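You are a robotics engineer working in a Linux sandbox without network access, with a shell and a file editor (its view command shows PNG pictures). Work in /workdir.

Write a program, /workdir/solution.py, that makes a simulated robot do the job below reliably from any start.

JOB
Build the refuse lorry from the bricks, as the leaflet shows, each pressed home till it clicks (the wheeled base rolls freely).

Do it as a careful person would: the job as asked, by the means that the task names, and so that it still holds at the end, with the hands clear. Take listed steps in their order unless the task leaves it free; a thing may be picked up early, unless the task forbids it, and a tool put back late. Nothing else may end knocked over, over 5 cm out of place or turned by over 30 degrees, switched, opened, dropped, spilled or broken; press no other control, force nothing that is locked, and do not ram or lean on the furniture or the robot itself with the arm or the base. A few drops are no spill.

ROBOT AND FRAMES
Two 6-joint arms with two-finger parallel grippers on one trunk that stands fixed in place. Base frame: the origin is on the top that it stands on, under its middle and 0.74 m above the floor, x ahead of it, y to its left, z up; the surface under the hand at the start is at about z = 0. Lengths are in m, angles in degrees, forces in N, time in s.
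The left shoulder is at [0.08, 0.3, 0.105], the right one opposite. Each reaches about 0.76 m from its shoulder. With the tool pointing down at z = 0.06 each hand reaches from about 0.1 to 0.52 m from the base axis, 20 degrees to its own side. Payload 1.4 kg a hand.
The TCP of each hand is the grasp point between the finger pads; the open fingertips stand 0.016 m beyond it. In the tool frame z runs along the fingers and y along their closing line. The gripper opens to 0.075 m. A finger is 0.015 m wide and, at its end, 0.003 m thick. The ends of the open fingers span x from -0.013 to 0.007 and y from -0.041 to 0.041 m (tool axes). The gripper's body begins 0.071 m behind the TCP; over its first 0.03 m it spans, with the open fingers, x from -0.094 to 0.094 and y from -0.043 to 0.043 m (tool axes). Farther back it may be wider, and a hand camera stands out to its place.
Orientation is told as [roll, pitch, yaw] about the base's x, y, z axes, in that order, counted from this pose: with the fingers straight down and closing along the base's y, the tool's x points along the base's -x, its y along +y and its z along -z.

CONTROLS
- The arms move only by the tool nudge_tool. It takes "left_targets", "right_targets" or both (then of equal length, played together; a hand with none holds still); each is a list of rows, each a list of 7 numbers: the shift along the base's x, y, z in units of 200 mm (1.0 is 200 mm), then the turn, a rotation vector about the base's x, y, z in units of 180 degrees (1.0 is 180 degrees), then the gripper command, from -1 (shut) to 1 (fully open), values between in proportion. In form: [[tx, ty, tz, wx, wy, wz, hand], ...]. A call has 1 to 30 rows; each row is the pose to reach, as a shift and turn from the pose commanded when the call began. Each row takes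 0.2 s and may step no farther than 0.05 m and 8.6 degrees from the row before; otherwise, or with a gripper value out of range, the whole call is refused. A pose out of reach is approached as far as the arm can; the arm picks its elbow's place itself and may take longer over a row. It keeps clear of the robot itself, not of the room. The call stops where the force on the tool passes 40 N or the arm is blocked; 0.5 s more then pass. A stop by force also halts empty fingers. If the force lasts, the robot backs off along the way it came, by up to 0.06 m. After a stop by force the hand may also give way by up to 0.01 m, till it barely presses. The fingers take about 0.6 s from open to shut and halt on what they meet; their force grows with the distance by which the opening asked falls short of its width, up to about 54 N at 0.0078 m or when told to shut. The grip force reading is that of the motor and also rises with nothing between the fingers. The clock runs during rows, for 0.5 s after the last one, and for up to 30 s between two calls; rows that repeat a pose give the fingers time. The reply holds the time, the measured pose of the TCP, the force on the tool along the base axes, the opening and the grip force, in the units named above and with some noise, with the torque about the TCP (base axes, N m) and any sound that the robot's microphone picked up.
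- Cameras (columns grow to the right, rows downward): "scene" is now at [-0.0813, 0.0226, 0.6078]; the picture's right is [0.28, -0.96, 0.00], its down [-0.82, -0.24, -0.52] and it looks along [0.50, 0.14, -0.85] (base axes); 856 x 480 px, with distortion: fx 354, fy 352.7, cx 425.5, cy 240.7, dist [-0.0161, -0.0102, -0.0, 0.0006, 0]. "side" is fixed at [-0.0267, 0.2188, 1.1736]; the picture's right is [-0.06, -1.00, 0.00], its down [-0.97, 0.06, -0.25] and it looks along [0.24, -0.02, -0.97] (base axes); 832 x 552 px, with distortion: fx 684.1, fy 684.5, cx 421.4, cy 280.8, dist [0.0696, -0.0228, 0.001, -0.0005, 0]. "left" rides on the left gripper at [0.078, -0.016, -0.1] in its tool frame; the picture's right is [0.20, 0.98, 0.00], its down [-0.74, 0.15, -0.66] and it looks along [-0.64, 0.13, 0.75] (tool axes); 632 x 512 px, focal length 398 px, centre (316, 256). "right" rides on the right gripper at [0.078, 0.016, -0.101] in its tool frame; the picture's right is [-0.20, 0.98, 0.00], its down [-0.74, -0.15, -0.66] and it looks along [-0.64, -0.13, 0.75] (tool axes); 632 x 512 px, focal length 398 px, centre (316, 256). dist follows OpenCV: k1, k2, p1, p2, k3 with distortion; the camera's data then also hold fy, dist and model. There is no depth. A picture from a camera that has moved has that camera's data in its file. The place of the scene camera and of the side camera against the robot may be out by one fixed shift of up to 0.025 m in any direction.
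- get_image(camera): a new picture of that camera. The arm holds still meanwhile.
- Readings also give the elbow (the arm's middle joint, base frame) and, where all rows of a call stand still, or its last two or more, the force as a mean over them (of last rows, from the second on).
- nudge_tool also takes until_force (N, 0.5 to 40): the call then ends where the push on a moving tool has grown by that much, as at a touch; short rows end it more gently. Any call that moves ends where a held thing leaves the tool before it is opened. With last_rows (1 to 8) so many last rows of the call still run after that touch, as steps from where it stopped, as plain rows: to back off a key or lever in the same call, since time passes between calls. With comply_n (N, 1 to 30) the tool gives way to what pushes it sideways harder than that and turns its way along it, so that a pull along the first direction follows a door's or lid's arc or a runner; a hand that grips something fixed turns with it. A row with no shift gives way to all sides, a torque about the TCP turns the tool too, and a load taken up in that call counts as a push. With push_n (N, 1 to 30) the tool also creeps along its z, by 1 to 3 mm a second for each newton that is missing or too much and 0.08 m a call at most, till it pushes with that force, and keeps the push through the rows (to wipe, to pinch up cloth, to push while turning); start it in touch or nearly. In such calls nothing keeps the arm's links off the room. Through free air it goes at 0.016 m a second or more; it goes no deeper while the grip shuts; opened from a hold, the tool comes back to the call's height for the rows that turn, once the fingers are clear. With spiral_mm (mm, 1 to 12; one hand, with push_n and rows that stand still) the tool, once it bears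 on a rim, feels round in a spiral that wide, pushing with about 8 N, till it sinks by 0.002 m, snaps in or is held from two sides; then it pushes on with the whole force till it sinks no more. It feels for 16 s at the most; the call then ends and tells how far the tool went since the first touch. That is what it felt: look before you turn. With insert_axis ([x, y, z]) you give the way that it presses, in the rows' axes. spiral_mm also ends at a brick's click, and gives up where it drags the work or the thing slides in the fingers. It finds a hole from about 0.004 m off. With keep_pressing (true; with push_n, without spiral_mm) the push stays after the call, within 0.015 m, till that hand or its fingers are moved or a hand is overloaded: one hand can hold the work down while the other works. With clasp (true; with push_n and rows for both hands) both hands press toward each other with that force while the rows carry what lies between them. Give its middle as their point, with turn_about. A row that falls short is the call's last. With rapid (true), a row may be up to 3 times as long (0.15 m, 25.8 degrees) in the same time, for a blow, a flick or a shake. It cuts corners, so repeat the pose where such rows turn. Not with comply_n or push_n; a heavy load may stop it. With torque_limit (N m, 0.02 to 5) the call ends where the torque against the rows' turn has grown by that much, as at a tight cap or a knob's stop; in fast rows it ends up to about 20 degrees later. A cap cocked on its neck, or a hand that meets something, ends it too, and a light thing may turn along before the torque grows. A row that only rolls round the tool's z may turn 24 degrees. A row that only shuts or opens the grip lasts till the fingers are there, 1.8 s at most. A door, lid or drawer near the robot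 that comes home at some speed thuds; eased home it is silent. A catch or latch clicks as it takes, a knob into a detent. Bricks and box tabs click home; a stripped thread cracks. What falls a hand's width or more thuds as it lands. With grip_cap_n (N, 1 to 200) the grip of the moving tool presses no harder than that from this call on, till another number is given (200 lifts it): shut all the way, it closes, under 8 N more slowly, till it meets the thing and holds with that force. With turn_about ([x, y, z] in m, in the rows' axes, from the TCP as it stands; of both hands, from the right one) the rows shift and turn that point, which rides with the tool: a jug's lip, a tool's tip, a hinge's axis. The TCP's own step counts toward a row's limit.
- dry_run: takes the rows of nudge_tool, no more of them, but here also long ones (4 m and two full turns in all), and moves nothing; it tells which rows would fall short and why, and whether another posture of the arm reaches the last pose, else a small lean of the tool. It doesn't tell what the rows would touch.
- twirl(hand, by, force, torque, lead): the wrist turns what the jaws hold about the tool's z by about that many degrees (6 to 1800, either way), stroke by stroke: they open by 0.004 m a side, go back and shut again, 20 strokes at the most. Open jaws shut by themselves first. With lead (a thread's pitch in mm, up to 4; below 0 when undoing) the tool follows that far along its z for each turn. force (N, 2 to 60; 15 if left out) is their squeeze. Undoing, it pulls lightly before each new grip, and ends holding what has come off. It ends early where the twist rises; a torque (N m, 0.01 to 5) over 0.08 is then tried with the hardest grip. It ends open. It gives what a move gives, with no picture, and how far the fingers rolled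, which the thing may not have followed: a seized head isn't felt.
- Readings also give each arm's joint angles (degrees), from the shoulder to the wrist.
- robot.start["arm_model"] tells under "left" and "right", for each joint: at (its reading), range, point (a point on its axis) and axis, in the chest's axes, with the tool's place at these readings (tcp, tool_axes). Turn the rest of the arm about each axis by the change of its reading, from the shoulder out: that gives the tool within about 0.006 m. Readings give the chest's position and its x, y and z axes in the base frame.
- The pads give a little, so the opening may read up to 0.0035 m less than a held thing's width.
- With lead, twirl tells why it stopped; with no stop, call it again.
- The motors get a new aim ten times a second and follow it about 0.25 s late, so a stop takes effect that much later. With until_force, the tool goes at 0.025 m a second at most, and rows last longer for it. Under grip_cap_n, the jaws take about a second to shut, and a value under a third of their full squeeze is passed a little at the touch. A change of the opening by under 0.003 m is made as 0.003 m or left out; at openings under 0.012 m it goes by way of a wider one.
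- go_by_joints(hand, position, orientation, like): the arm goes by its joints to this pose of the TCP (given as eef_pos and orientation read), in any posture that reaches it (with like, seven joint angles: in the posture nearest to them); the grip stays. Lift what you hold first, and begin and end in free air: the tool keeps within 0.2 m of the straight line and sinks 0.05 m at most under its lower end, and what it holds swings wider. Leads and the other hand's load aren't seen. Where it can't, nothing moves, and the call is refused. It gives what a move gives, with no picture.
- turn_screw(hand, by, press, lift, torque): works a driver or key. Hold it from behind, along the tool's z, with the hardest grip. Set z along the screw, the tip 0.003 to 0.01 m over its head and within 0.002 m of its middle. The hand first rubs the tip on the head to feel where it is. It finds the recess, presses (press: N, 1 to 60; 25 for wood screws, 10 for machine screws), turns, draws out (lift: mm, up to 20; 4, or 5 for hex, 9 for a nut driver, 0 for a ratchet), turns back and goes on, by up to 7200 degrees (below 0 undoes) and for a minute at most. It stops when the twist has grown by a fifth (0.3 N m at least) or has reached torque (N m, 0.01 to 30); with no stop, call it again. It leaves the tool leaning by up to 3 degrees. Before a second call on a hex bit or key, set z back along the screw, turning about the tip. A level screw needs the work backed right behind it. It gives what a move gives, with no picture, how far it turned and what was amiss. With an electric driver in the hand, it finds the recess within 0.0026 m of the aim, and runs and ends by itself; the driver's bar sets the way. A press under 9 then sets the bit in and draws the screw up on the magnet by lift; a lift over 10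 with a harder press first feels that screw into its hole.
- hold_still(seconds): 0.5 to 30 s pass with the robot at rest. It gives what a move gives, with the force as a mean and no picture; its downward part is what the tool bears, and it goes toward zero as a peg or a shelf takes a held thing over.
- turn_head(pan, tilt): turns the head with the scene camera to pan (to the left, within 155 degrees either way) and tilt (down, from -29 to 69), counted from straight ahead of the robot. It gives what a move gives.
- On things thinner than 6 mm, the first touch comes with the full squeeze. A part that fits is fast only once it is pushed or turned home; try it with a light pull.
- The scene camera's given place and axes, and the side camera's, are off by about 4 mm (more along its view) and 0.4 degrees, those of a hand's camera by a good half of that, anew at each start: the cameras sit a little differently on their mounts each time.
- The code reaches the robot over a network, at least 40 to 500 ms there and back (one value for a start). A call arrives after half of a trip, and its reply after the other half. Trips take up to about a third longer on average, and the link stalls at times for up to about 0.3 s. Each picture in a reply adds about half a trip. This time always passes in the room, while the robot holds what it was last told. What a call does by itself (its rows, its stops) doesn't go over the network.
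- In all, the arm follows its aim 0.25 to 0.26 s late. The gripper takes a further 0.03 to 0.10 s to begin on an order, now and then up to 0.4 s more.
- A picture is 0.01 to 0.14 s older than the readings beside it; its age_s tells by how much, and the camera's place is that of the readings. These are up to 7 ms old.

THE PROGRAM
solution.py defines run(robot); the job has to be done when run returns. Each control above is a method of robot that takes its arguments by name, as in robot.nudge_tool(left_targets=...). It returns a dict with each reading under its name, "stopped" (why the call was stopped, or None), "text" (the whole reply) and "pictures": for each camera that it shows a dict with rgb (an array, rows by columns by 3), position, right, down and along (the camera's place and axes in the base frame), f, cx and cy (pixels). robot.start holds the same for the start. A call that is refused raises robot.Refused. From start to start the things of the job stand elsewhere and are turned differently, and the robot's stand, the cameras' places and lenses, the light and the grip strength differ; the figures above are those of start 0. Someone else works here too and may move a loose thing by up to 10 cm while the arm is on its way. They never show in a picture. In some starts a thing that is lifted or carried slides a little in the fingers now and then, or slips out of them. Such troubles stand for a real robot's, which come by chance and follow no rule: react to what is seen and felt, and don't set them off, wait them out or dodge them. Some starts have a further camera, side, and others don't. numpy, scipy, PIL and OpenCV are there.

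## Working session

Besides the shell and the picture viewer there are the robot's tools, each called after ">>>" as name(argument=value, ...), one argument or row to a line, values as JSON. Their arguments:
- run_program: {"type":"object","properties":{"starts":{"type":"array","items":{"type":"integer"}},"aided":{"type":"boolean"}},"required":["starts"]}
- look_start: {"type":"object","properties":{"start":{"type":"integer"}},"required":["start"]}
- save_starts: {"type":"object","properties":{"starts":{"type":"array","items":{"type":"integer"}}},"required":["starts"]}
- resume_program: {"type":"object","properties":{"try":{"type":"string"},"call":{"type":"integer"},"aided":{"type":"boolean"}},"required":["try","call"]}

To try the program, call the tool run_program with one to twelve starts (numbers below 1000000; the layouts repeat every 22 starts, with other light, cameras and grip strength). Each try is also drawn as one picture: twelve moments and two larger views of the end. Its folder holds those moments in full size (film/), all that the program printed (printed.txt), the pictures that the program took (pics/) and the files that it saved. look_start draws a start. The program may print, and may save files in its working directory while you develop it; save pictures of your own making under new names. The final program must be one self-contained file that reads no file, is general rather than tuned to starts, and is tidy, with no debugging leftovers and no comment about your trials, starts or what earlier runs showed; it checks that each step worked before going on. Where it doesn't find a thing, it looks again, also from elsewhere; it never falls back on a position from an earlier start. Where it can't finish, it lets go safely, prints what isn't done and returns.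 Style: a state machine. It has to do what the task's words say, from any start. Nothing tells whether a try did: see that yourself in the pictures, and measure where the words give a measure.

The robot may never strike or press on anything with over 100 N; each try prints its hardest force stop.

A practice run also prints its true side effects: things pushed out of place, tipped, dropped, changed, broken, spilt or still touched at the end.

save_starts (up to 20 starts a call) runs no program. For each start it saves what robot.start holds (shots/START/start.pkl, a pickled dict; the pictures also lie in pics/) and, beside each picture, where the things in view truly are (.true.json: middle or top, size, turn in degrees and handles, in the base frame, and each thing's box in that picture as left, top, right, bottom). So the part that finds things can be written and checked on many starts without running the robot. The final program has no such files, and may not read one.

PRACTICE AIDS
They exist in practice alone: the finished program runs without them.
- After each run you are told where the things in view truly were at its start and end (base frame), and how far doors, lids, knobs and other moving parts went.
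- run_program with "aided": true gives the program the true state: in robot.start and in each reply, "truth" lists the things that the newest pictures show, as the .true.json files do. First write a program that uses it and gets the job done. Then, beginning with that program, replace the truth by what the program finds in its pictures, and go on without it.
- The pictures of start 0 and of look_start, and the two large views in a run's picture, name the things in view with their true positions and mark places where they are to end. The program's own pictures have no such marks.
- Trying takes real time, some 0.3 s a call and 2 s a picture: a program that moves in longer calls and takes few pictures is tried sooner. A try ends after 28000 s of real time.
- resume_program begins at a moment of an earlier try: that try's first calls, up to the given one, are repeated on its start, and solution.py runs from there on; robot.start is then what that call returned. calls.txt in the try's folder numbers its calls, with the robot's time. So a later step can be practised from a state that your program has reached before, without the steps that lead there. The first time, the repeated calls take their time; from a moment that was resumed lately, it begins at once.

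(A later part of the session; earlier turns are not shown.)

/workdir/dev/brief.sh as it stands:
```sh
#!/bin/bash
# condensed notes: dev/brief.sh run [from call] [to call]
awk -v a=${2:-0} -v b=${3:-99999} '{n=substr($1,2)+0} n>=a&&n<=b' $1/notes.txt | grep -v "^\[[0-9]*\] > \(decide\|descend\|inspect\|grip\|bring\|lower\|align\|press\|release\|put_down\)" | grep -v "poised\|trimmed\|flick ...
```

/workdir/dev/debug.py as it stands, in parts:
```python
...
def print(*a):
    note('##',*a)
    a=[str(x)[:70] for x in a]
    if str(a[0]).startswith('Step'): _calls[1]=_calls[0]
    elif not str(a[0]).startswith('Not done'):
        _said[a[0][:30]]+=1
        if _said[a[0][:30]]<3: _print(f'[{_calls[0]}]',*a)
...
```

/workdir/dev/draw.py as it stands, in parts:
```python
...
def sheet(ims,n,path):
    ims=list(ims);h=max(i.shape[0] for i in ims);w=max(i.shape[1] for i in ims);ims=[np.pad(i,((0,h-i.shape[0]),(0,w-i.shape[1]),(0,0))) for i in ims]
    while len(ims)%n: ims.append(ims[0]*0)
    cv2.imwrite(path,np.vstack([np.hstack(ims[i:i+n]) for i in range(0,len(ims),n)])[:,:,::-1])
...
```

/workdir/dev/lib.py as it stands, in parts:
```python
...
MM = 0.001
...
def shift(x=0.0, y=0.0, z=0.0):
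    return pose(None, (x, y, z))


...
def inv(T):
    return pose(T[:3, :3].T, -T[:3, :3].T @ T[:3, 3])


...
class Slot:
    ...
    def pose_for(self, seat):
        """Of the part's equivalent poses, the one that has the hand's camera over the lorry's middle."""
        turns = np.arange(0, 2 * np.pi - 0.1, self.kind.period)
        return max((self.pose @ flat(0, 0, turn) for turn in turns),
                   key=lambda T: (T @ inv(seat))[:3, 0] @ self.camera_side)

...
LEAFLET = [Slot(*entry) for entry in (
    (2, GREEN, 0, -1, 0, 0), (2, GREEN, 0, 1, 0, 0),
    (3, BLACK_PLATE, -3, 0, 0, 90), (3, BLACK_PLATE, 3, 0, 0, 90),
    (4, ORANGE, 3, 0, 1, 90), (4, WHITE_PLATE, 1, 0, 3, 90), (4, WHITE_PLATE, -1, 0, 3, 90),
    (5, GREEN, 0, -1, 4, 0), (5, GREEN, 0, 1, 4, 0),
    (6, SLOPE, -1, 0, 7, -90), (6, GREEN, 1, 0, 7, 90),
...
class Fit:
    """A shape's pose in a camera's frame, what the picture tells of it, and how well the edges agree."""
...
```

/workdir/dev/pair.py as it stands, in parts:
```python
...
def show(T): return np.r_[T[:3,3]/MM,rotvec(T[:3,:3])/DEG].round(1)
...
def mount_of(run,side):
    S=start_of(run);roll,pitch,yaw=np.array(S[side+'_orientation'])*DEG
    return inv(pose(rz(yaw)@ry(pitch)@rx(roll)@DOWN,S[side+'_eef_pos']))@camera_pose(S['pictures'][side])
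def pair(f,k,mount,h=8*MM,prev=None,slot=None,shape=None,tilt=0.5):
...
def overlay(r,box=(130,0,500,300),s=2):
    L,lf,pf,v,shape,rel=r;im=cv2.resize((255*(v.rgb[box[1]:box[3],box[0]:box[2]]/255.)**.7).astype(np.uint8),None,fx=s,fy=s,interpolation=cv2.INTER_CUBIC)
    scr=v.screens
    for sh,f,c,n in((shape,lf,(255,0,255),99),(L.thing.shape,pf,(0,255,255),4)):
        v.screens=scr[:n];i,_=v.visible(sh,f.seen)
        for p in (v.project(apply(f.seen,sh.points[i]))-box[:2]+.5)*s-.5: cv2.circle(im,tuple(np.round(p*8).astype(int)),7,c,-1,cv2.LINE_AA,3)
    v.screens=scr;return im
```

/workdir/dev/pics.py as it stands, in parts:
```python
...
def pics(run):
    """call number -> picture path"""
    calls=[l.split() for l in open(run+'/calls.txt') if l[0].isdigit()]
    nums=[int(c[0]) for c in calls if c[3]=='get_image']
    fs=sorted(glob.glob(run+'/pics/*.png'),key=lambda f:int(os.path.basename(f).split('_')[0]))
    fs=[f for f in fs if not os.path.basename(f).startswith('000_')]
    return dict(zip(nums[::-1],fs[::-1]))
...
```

View /workdir/dev/t.png

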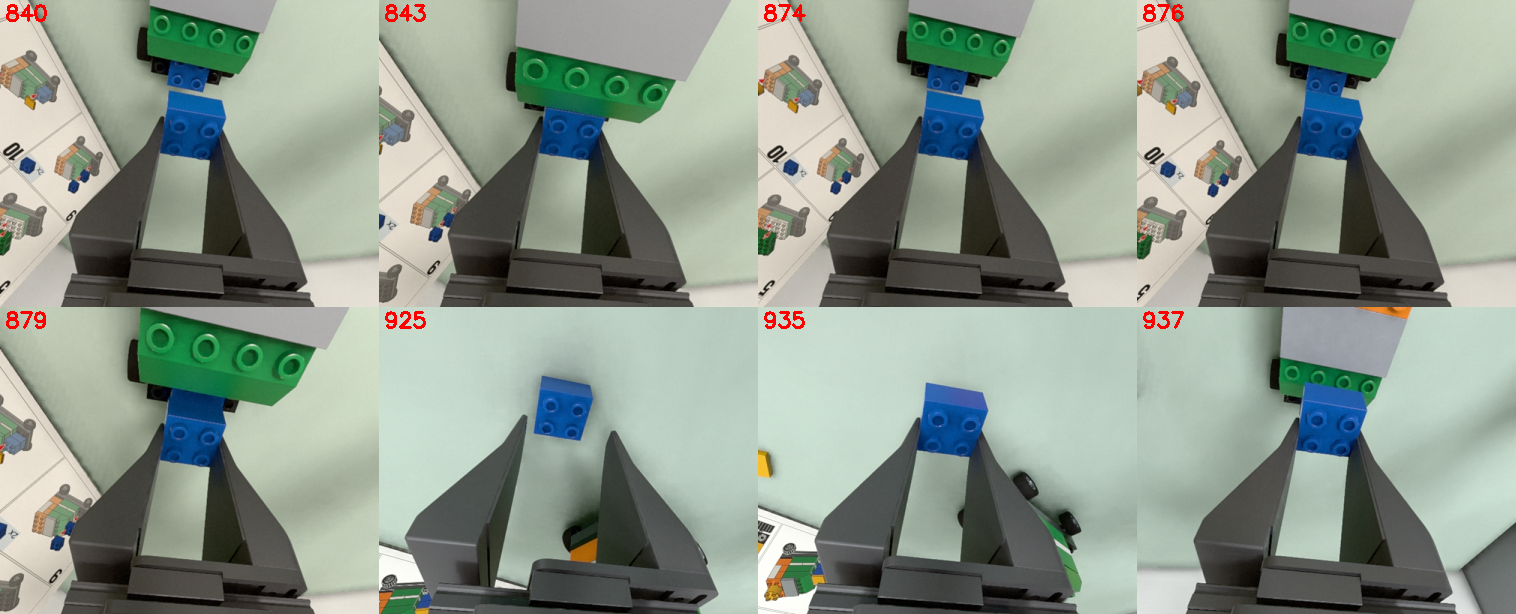

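```bash
cd /workdir; dev/brief.sh runs/030_start6 196 213 | cut -c1-150;  dev/brief.sh runs/030_start15 840 910 | cut -c1-150; dev/brief.sh runs/030_start2 840 900 | cut -c1-150; for s in 1 9 16; do grep -c "no free way" runs/030_start$s/notes.txt; done; python3 - <<'EOF'
import sys;sys.path.insert(0,'dev');from pics import *
ims=[]
for run,N in(('runs/030_start6',(209,211)),('runs/030_start15',(848,851,906,909)),('runs/030_start2',(858,862,864,866,869,875,877,879))):
    P=pics(run)
    for n in sorted({min(P,key=lambda m:abs(m-n)) for n in N}):
        im=cv2.imread(P[n])[:420,:,::-1].copy();im=cv2.resize((255*(im/255.)**0.8).astype(np.uint8),None,fx=.48,fy=.48,interpolation=cv2.INTER_AREA);cv2.putText(im,str(n),(5,20),0,0.7,(255,0,0),2);ims.append(im)
sheet(ims,5,'dev/t.png')
EOF
```

```text
   (1 aligns) [196]   align [-0.09  0.03 -0.04] h 3.1 [ 0.2 -0.2] (0.89, 0.81, 0.65)
[199]   hard [-0.3 -0.3 -0.5 -0.8 -0.1 -0. ] [-0.9  0.7 30.8] [-0.8  1.   3. ] (0.87, 0.75, 0.49)
[203]   inspect 0.86 [0.85, 0.22, 0.2] 265 True
[203] ## Step 3: the black plate is home.
[203] > reach 19 right black plate [  0.32  -0.24 157.55] tilt 0 w 0.064 to [  0.25   0.03 150.07]
[209] down [-0.6  1.5  3.4 -0.4  0.2 -0.5] [0.  0.1 0. ]
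[212] held 0.0627 0.79 [ 1.2  0.9  3.5  0.1  0.4 -0.1]
[212] ## put_down: there is no room for the black plate
[212] > recover 19
[840]   inspect 0.74 [0.18, 0.79, 0.76] 161 True
[840] ## stands proud
[840] ## Step 9: the blue 2x2 brick is home.
[840] > reach 47 right yellow tile [  0.35  -0.43 -24.11] tilt 0 w 0.032 to None
[845] down [ 1.3 -0.3  2.2  0.2  0.2  0.1] [0.5 0.  2.2]
[848] held 0.0307 0.89 [ 2.5  1.5  1.5  0.4 -1.6  0.1]
[849] !! nudge_tool ['t: 1413.1', "right joints allow a turn about the tool's z of: [120.0, -120.0]", 'stopped in row 1 (right hand): the held thing l
[849] ## bring: the right arm fell short: stopped in row 1 (right hand): the held thing left the tool; the commanded pose is now the measured one
[849] > recover 48
[850] ## The yellow tile has fallen.
[852] > reach 48 right yellow tile [ 0.35 -0.43 69.36] tilt 48 w 0.032 to [  0.36  -0.42 -22.14]
[857] down [ 3.5  0.3 -2.  -0.1  1.   0.1] [-10.3   5.   16.2]
[860] held 0.0303 0.9 [ 1.5 -2.8  3.  -1.7 -0.3  0.4]
[864] put [ 1.3 -1.7  1.1  0.5  0.5  0.3] [-0.1 -0.6  1.3]
[867] > reach 48 right yellow tile [  0.35  -0.42 158.22] tilt 32 w 0.032 to [ 0.36 -0.42 67.86]
[876] down [ 1.9  1.8  0.6 -0.3  0.2  0.1] [-0.6  0.4  1.1]
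[879] held 0.0307 0.94 [ 1.5 -2.6  0.8 -4.5 -0.   0.4]
[882] put [-5.5  0.8  0.5 -0.1 -1.1 -0.3] [-1.8  0.2  4.4]
[885] > reach 49 right yellow tile [ 0.36 -0.42 67.81] tilt 48 w 0.032 to [  0.36  -0.42 -22.14]
[890] down [ 4.3 -0.5 -1.6 -0.3  1.3 -0. ] [-8.9  4.9 14.4]
[893] held 0.0303 0.93 [ 1.4 -2.7  3.1 -1.1 -0.1  0.2]
[896] put [ 1.5 -2.   0.9  0.4  0.2  0.1] [-0.1  0.2  2.8]
[899] > reach 49 right yellow tile [  0.35  -0.42 -21.87] tilt 32 w 0.032 to [ 0.36 -0.42 67.86]
[906] down [ 1.8 -1.3  0.9  0.3  0.3 -0.3] [ 0.6 -0.7  1.4]
[909] held 0.0307 0.88 [ 1.4 -5.5  0.2 -5.6  0.1  0. ]
[909] ## put_down: there is no room for the yellow tile
[909] > recover 49
   (10 aligns) [861]   align [ 0.4  -0.81  0.07] h 3.0 [-0.1  1.5] (0.67, 0.94, 0.59)
[862] > start_over 51
[864] ## start_over: the lorry is not where it was (0.53, 0.97, 0.58)
[864] > recover 51
[870] put [  5.   -0.4 -16.3  -0.1   0.7  -0.1] [ 0.8 -0.9 15.9]
[873] > reach 51 left yellow tile [  0.25   0.05 -52.21] tilt 0 w 0.032 to None
[877] ## descend: the yellow tile is not where it was
[877] > recover 51
[881] > search 51
0
2
1
```

View /workdir/dev/t.png

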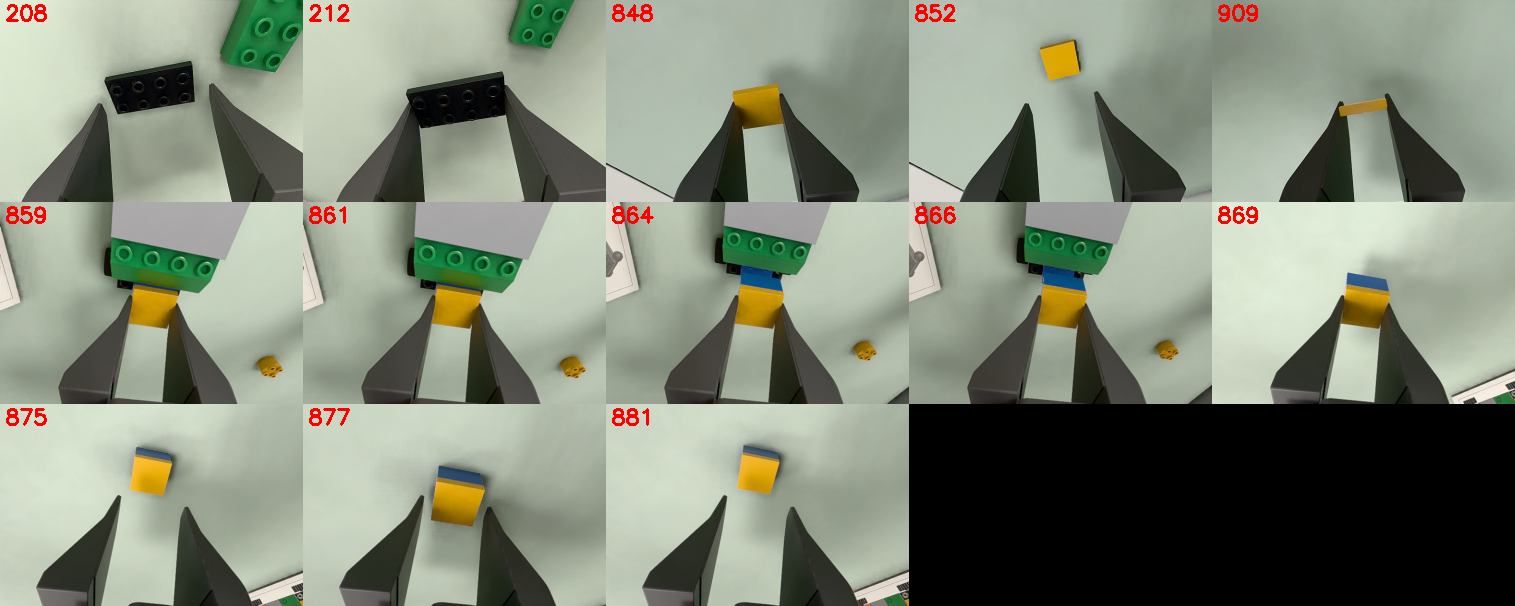

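```bash
cd /workdir; for s in 11 2 13 15 17; do echo start $s; grep -B12 -A1 "stands proud" runs/030_start$s/notes.txt | grep "hard\|came\|inspect \|Step" | grep -v "> "| cut -c1-130; done; python3 - <<'EOF'
import sys;sys.path.insert(0,'dev');from pics import *
ims=[]
for run,N in(('runs/030_start2',(473,761,811)),('runs/030_start13',(288,548)),('runs/030_start15',(794,840,884,856))):
    P=pics(run)
    for n in N:
        n=min(P,key=lambda m:abs(m-n))
        im=cv2.imread(P[n])[0:280,150:480,::-1].copy();im=cv2.resize((255*(im/255.)**0.7).astype(np.uint8),None,fx=.93,fy=.93,interpolation=cv2.INTER_AREA);cv2.putText(im,str(n),(5,20),0,0.7,(255,0,0),2);ims.append(im)
sheet(ims,5,'dev/t.png')
EOF
```

```text
start 11
[840]   hard [ 0.7  0.4 -0.2 -1.1  0.3  0.4] [ 0.6  0.  29.4] [0.  0.4 3.8] (0.71, 0.88, 0.57)
[844]   inspect 0.71 [0.63, 0.65, 0.46] 138 True
[844] ## Step 8: the grey tile is home.
start 2
[469]   hard [ 0.3  0.  -0.1 -2.   0.2 -0.1] [-2.1  0.3 28.6] [-1.4 -1.3  4.7] (0.83, 0.8, 0.74)
[473]   inspect 0.84 [0.57, 0.62, 0.5] 291 True
[473] ## Step 6: the green sloped brick is home.
[758]   hard [-0.4  0.3  1.2 -0.  -1.6 -0.2] [ 0.  -0.5 30.5] [-0.5 -0.1  2.3] (0.63, 0.71, 0.25)
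[761]   inspect 0.7 [0.45, 0.84, 0.78] 124 False
[761] ## Step 9: the blue 2x2 brick is home.
[807]   hard [-0.4  0.7  1.6 -0.1 -0.4 -0.1] [ 0.7  0.6 31.2] [ 1.  -0.2  3.5] (0.66, 0.8, 0.44)
[811]   inspect 0.74 [0.12, 0.67, 0.61] 157 True
[811] ## Step 9: the blue 2x2 brick is home.
start 13
[284]   hard [ 0.1 -0.1  0.7 -1.9 -0.1 -0. ] [-2.   0.2 28.8] [ 0.5 -0.1  3.7] (0.77, 0.79, 0.75)
[288]   inspect 0.77 [0.54, 0.57, 0.33] 327 True
[288] ## Step 4: the orange 2x4 brick is home.
[544]   hard [-0.  -0.2  0.6 -2.4  0.2  0.3] [-0.4  0.  20.7] [ 0.  -1.1  4.6] (0.77, 0.76, 0.77)
[548]   inspect 0.76 [0.52, 0.62, 0.54] 291 True
[548] ## Step 6: the green sloped brick is home.
start 15
[787]   hard [ 0.3  0.9  2.3 -1.6 -1.1 -0.4] [-0.4  0.9 33.1] [0.  0.1 2. ] (0.72, 0.73, 0.26)
[790]   came along
[794]   inspect 0.67 [0.2, 0.38, 0.32] 119 False
[794] ## Step 9: the blue 2x2 brick is home.
[832]   hard [-0.4  1.3  2.1 -1.1 -1.3  0. ] [-0.1  0.2 34.1] [0.7 0.  2.5] (0.69, 0.83, 0.48)
[835]   came along
[840]   inspect 0.74 [0.18, 0.79, 0.76] 161 True
[840] ## Step 9: the blue 2x2 brick is home.
start 17
[639]   hard [ 0.3  0.2 -0.1 -1.  -0.5  0.2] [ 0.1 -0.2 30.9] [-1.1 -0.4  2.4] (0.78, 0.75, 0.78)
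[643]   inspect 0.83 [0.49, 0.54, 0.43] 291 True
[643] ## Step 6: the green sloped brick is home.
```

View /workdir/dev/t.png

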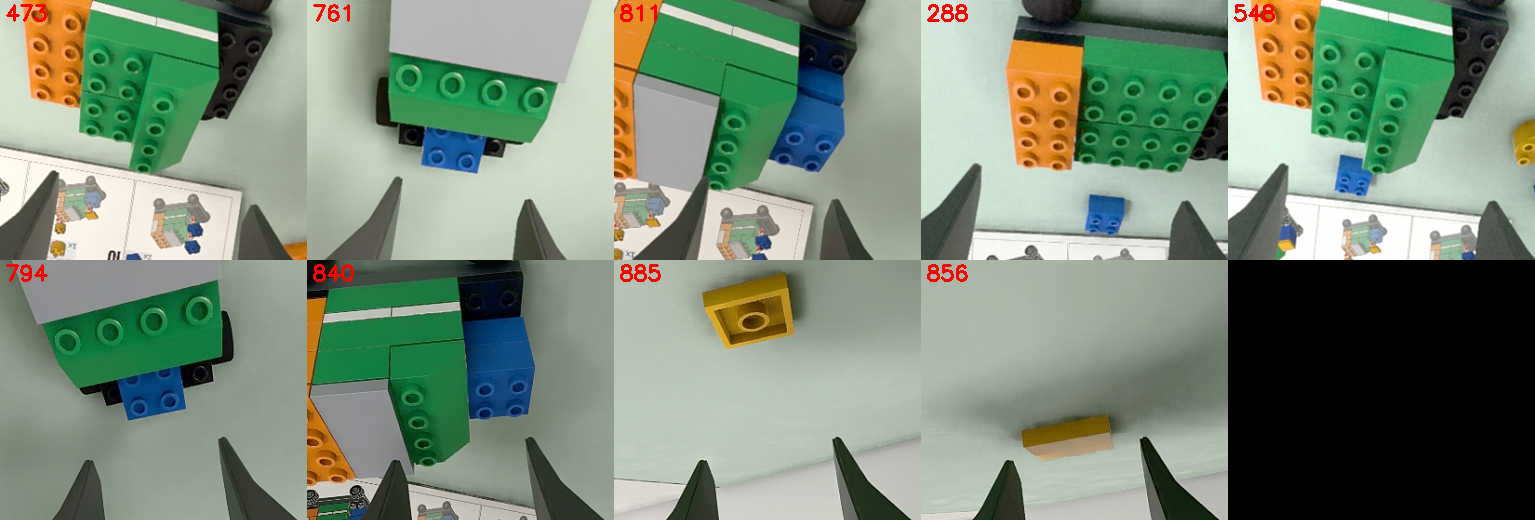

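```bash
cd /workdir
cat > /tmp/m.py <<'EOF'
import sys;sys.path.insert(0,'dev');from pair import *
ims=[]
for run in sorted(glob.glob('runs/028_start*')+glob.glob('runs/030_start*')):
    k=0;P=None
    for l in open(run+'/notes.txt'):
        n=int(l[1:l.index(']')]) if l[0]=='[' else 0
        if '## Step' in l: k+=1
        if ' held ' in l: held=n
        if '  align' in l: al=n
        if '  hard' in l and k in(16,17):
            P=P or pics(run);side=P[n].split('_')[-1][:-4];m=mount_of(run,side)
            r0=pair(P[held],k,m);L=r0[0]
            out=[]
            for c,h in((al,8*MM),(n,0)):
                seen=L.reference@inv(shift(z=h)@LEAFLET[k].pose_for(L.seat))
                r=pair(P[c],k,m,prev=(L,Fit(seen)),tilt=2);out.append(r)
            print(run[5:],k,n,l[l.index('hard'):l.index(']',12)+1],'|',show(out[0][5]),show(out[1][5]),round(r[1].score,2))
            if run.endswith(('start10','start15')) and k==16: ims.append(overlay(out[0],(130,0,520,290),2))
sheet(ims[:2],2,'dev/t.png')
EOF
python3 /tmp/m.py
```

```text
028_start12 16 811 hard [-0.  -0.3 -1.4 -0.3 -0.4  0.2] | [ 0.1  1.8  6.2  1.3 -0.8 -0.4] [ 0.4  0.2 -1.8  0.  -0.8  0. ] 0.63
028_start12 17 856 hard [-0.5 -1.5  2.6  0.4 -0.3  0.3] | [-0.   0.5  4.8  1.1 -0.8  0.2] [-0.2 -1.3  2.1  0.7 -0.8  0.2] 0.63
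028_start12 17 871 hard [-1.5 -0.1  2.3  1.2 -0.6  0.3] | [-0.5  1.3  8.3  2.1  0.2  0.2] [-1.7 -0.1  2.5  1.  -0.4  0.2] 0.57
028_start12 17 912 hard [-0.6 -1.4  2.7 -0.  -0.3  0.3] | [-0.2  0.7  5.9  0.6 -1.   0.2] [-0.1 -1.1  2.2  0.3 -1.3  0.2] 0.6
028_start12 17 954 hard [-0.2 -0.4 -1.8 -0.  -0.4 -0. ] | [ 0.1  0.5  6.2  1.  -1.   0.2] [ 0.1  0.  -1.9  0.4 -0.8 -0.2] 0.62
028_start4 16 809 hard [-0.1 -0.4 -1.4 -1.2 -0.5  0.1] | [ 0.1  0.8  7.2  0.5 -0.5 -0.1] [ 0.3  0.4 -1.2 -0.7 -0.7 -0. ] 0.69
028_start4 17 837 hard [-0.5 -0.3 -1.1 -1.6  0.2  0.2] | [-0.5  0.6  7.3 -0.3  0.6  0.6] [-0.2 -0.4 -1.6 -1.9 -0.6  0.6] 0.7
028_start5 16 662 hard [ 0.4 -0.4 -1.  -0.5 -0.6  0.1] | [-0.7  1.2  8.2  1.2 -0.8 -0.6] [ 0.4  0.  -0.9 -0.  -0.4 -0.3] 0.75
028_start5 17 688 hard [ 0.  -0.5 -1.1 -0.4 -0.4 -0.3] | [-0.7  0.2  8.6  1.2 -0.8 -0.3] [-0.3 -0.5 -1.1 -0.2  0.  -0.2] 0.79
028_start7 16 700 hard [ 0.7 -0.2 -1.  -0.9 -0.3  0.1] | [ 0.6  1.3  7.6  0.9 -1.1 -0.3] [ 0.7  0.2 -1.  -0.5 -0.3 -0.1] 0.74
028_start7 17 742 hard [ 0.1 -0.2 -1.  -0.8 -0.3  0.1] | [-0.2  0.9  8.3  1.  -0.3  0.1] [-0.2 -0.1 -0.9 -0.6  0.   0.1] 0.74
030_start10 16 746 hard [-0.2 -1.7 -2.3 -1.2 -0.1  0.6] | [-0.5  1.6  8.4  0.9 -0.2 -0.5] [ 0.2  0.1 -1.5 -0.3  0.1 -0.2] 0.69
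030_start10 17 806 hard [ 0.1 -0.4 -1.9 -0.5 -0.2 -0.3] | [-0.7  0.4  7.8  0.9 -0.7 -0. ] [-0.2 -0.4 -1.7 -0.5  0.3 -0. ] 0.68
030_start15 16 787 hard [ 0.3  0.9  2.3 -1.6 -1.1 -0.4] | [ 0.1  2.7  8.1  1.2 -0.3 -0.6] [ 0.5  1.8  2.2 -0.7 -1.2 -0.7] 0.8
030_start15 17 832 hard [-0.4  1.3  2.1 -1.1 -1.3  0. ] | [-0.2  1.6  7.   0.8 -0.8 -0.3] [-0.3  1.9  2.1 -0.4 -1.5 -0.2] 0.75
030_start17 16 918 hard [ 0.1 -0.1 -1.5 -0.6 -0.2  0.2] | [-0.3  1.8  7.2  1.4 -0.2 -0.2] [-0.1  1.  -1.2  0.2 -0.  -0.2] 0.7
030_start2 16 758 hard [-0.4  0.3  1.2 -0.  -1.6 -0.2] | [-0.1  1.8  7.1  1.5 -1.1 -0.5] [-0.   1.1  1.5  0.5 -1.5 -0.5] 0.68
030_start2 17 807 hard [-0.4  0.7  1.6 -0.1 -0.4 -0.1] | [-0.1  1.3  7.9  1.5  0.4 -0.1] [-0.1  1.1  1.7  0.4 -0.6 -0.2] 0.7
030_start21 16 810 hard [-0.2 -0.7 -2.7 -1.   0.   0.2] | [ 0.1  1.4  5.7  0.5 -1.3 -0.3] [ 0.2  0.6 -2.4 -0.3 -1.1 -0.2] 0.78
```

View /workdir/dev/t.png

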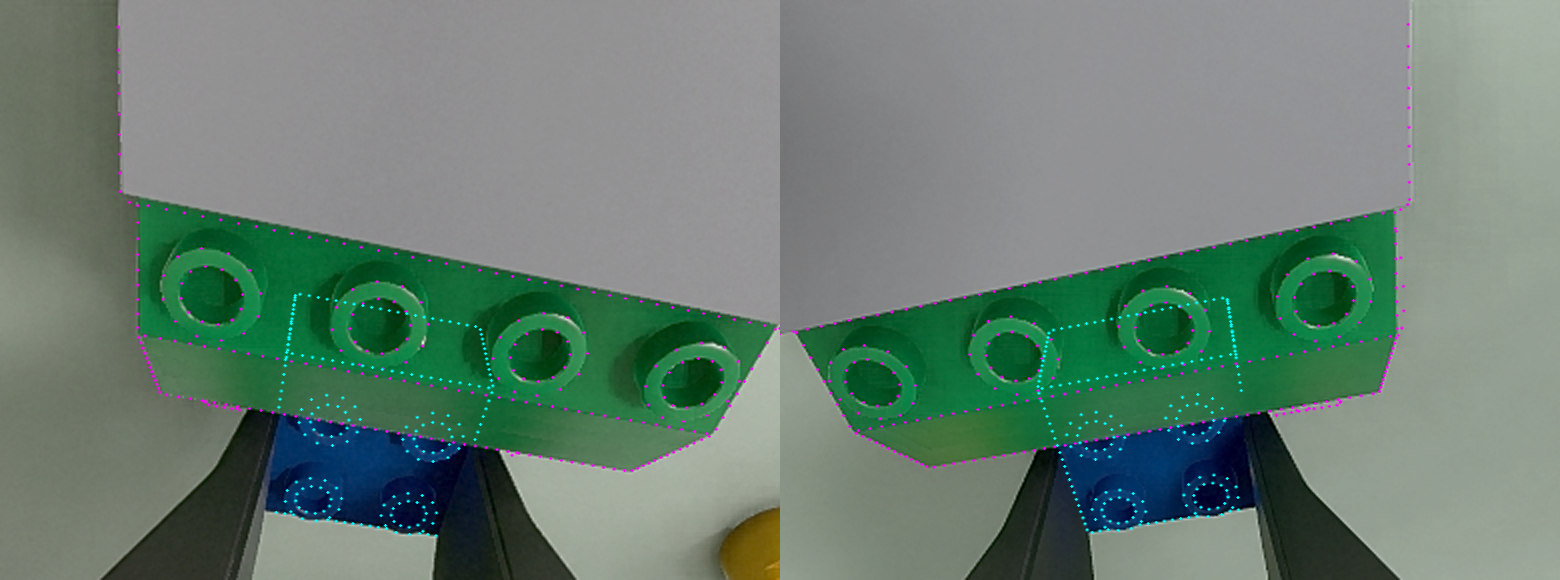

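```bash
cd /workdir; ls; wc -l dev/src/*.py
```

```text
dev
pics
runs
shots
solution.py
start0
   150 dev/src/10_geometry.py
   171 dev/src/20_parts.py
   207 dev/src/30_vision.py
   207 dev/src/40_kinematics.py
    95 dev/src/44_room.py
   264 dev/src/46_world.py
   350 dev/src/50_arm.py
    43 dev/src/60_search.py
   275 dev/src/70_plans.py
   425 dev/src/80_job.py
  2187 total
```

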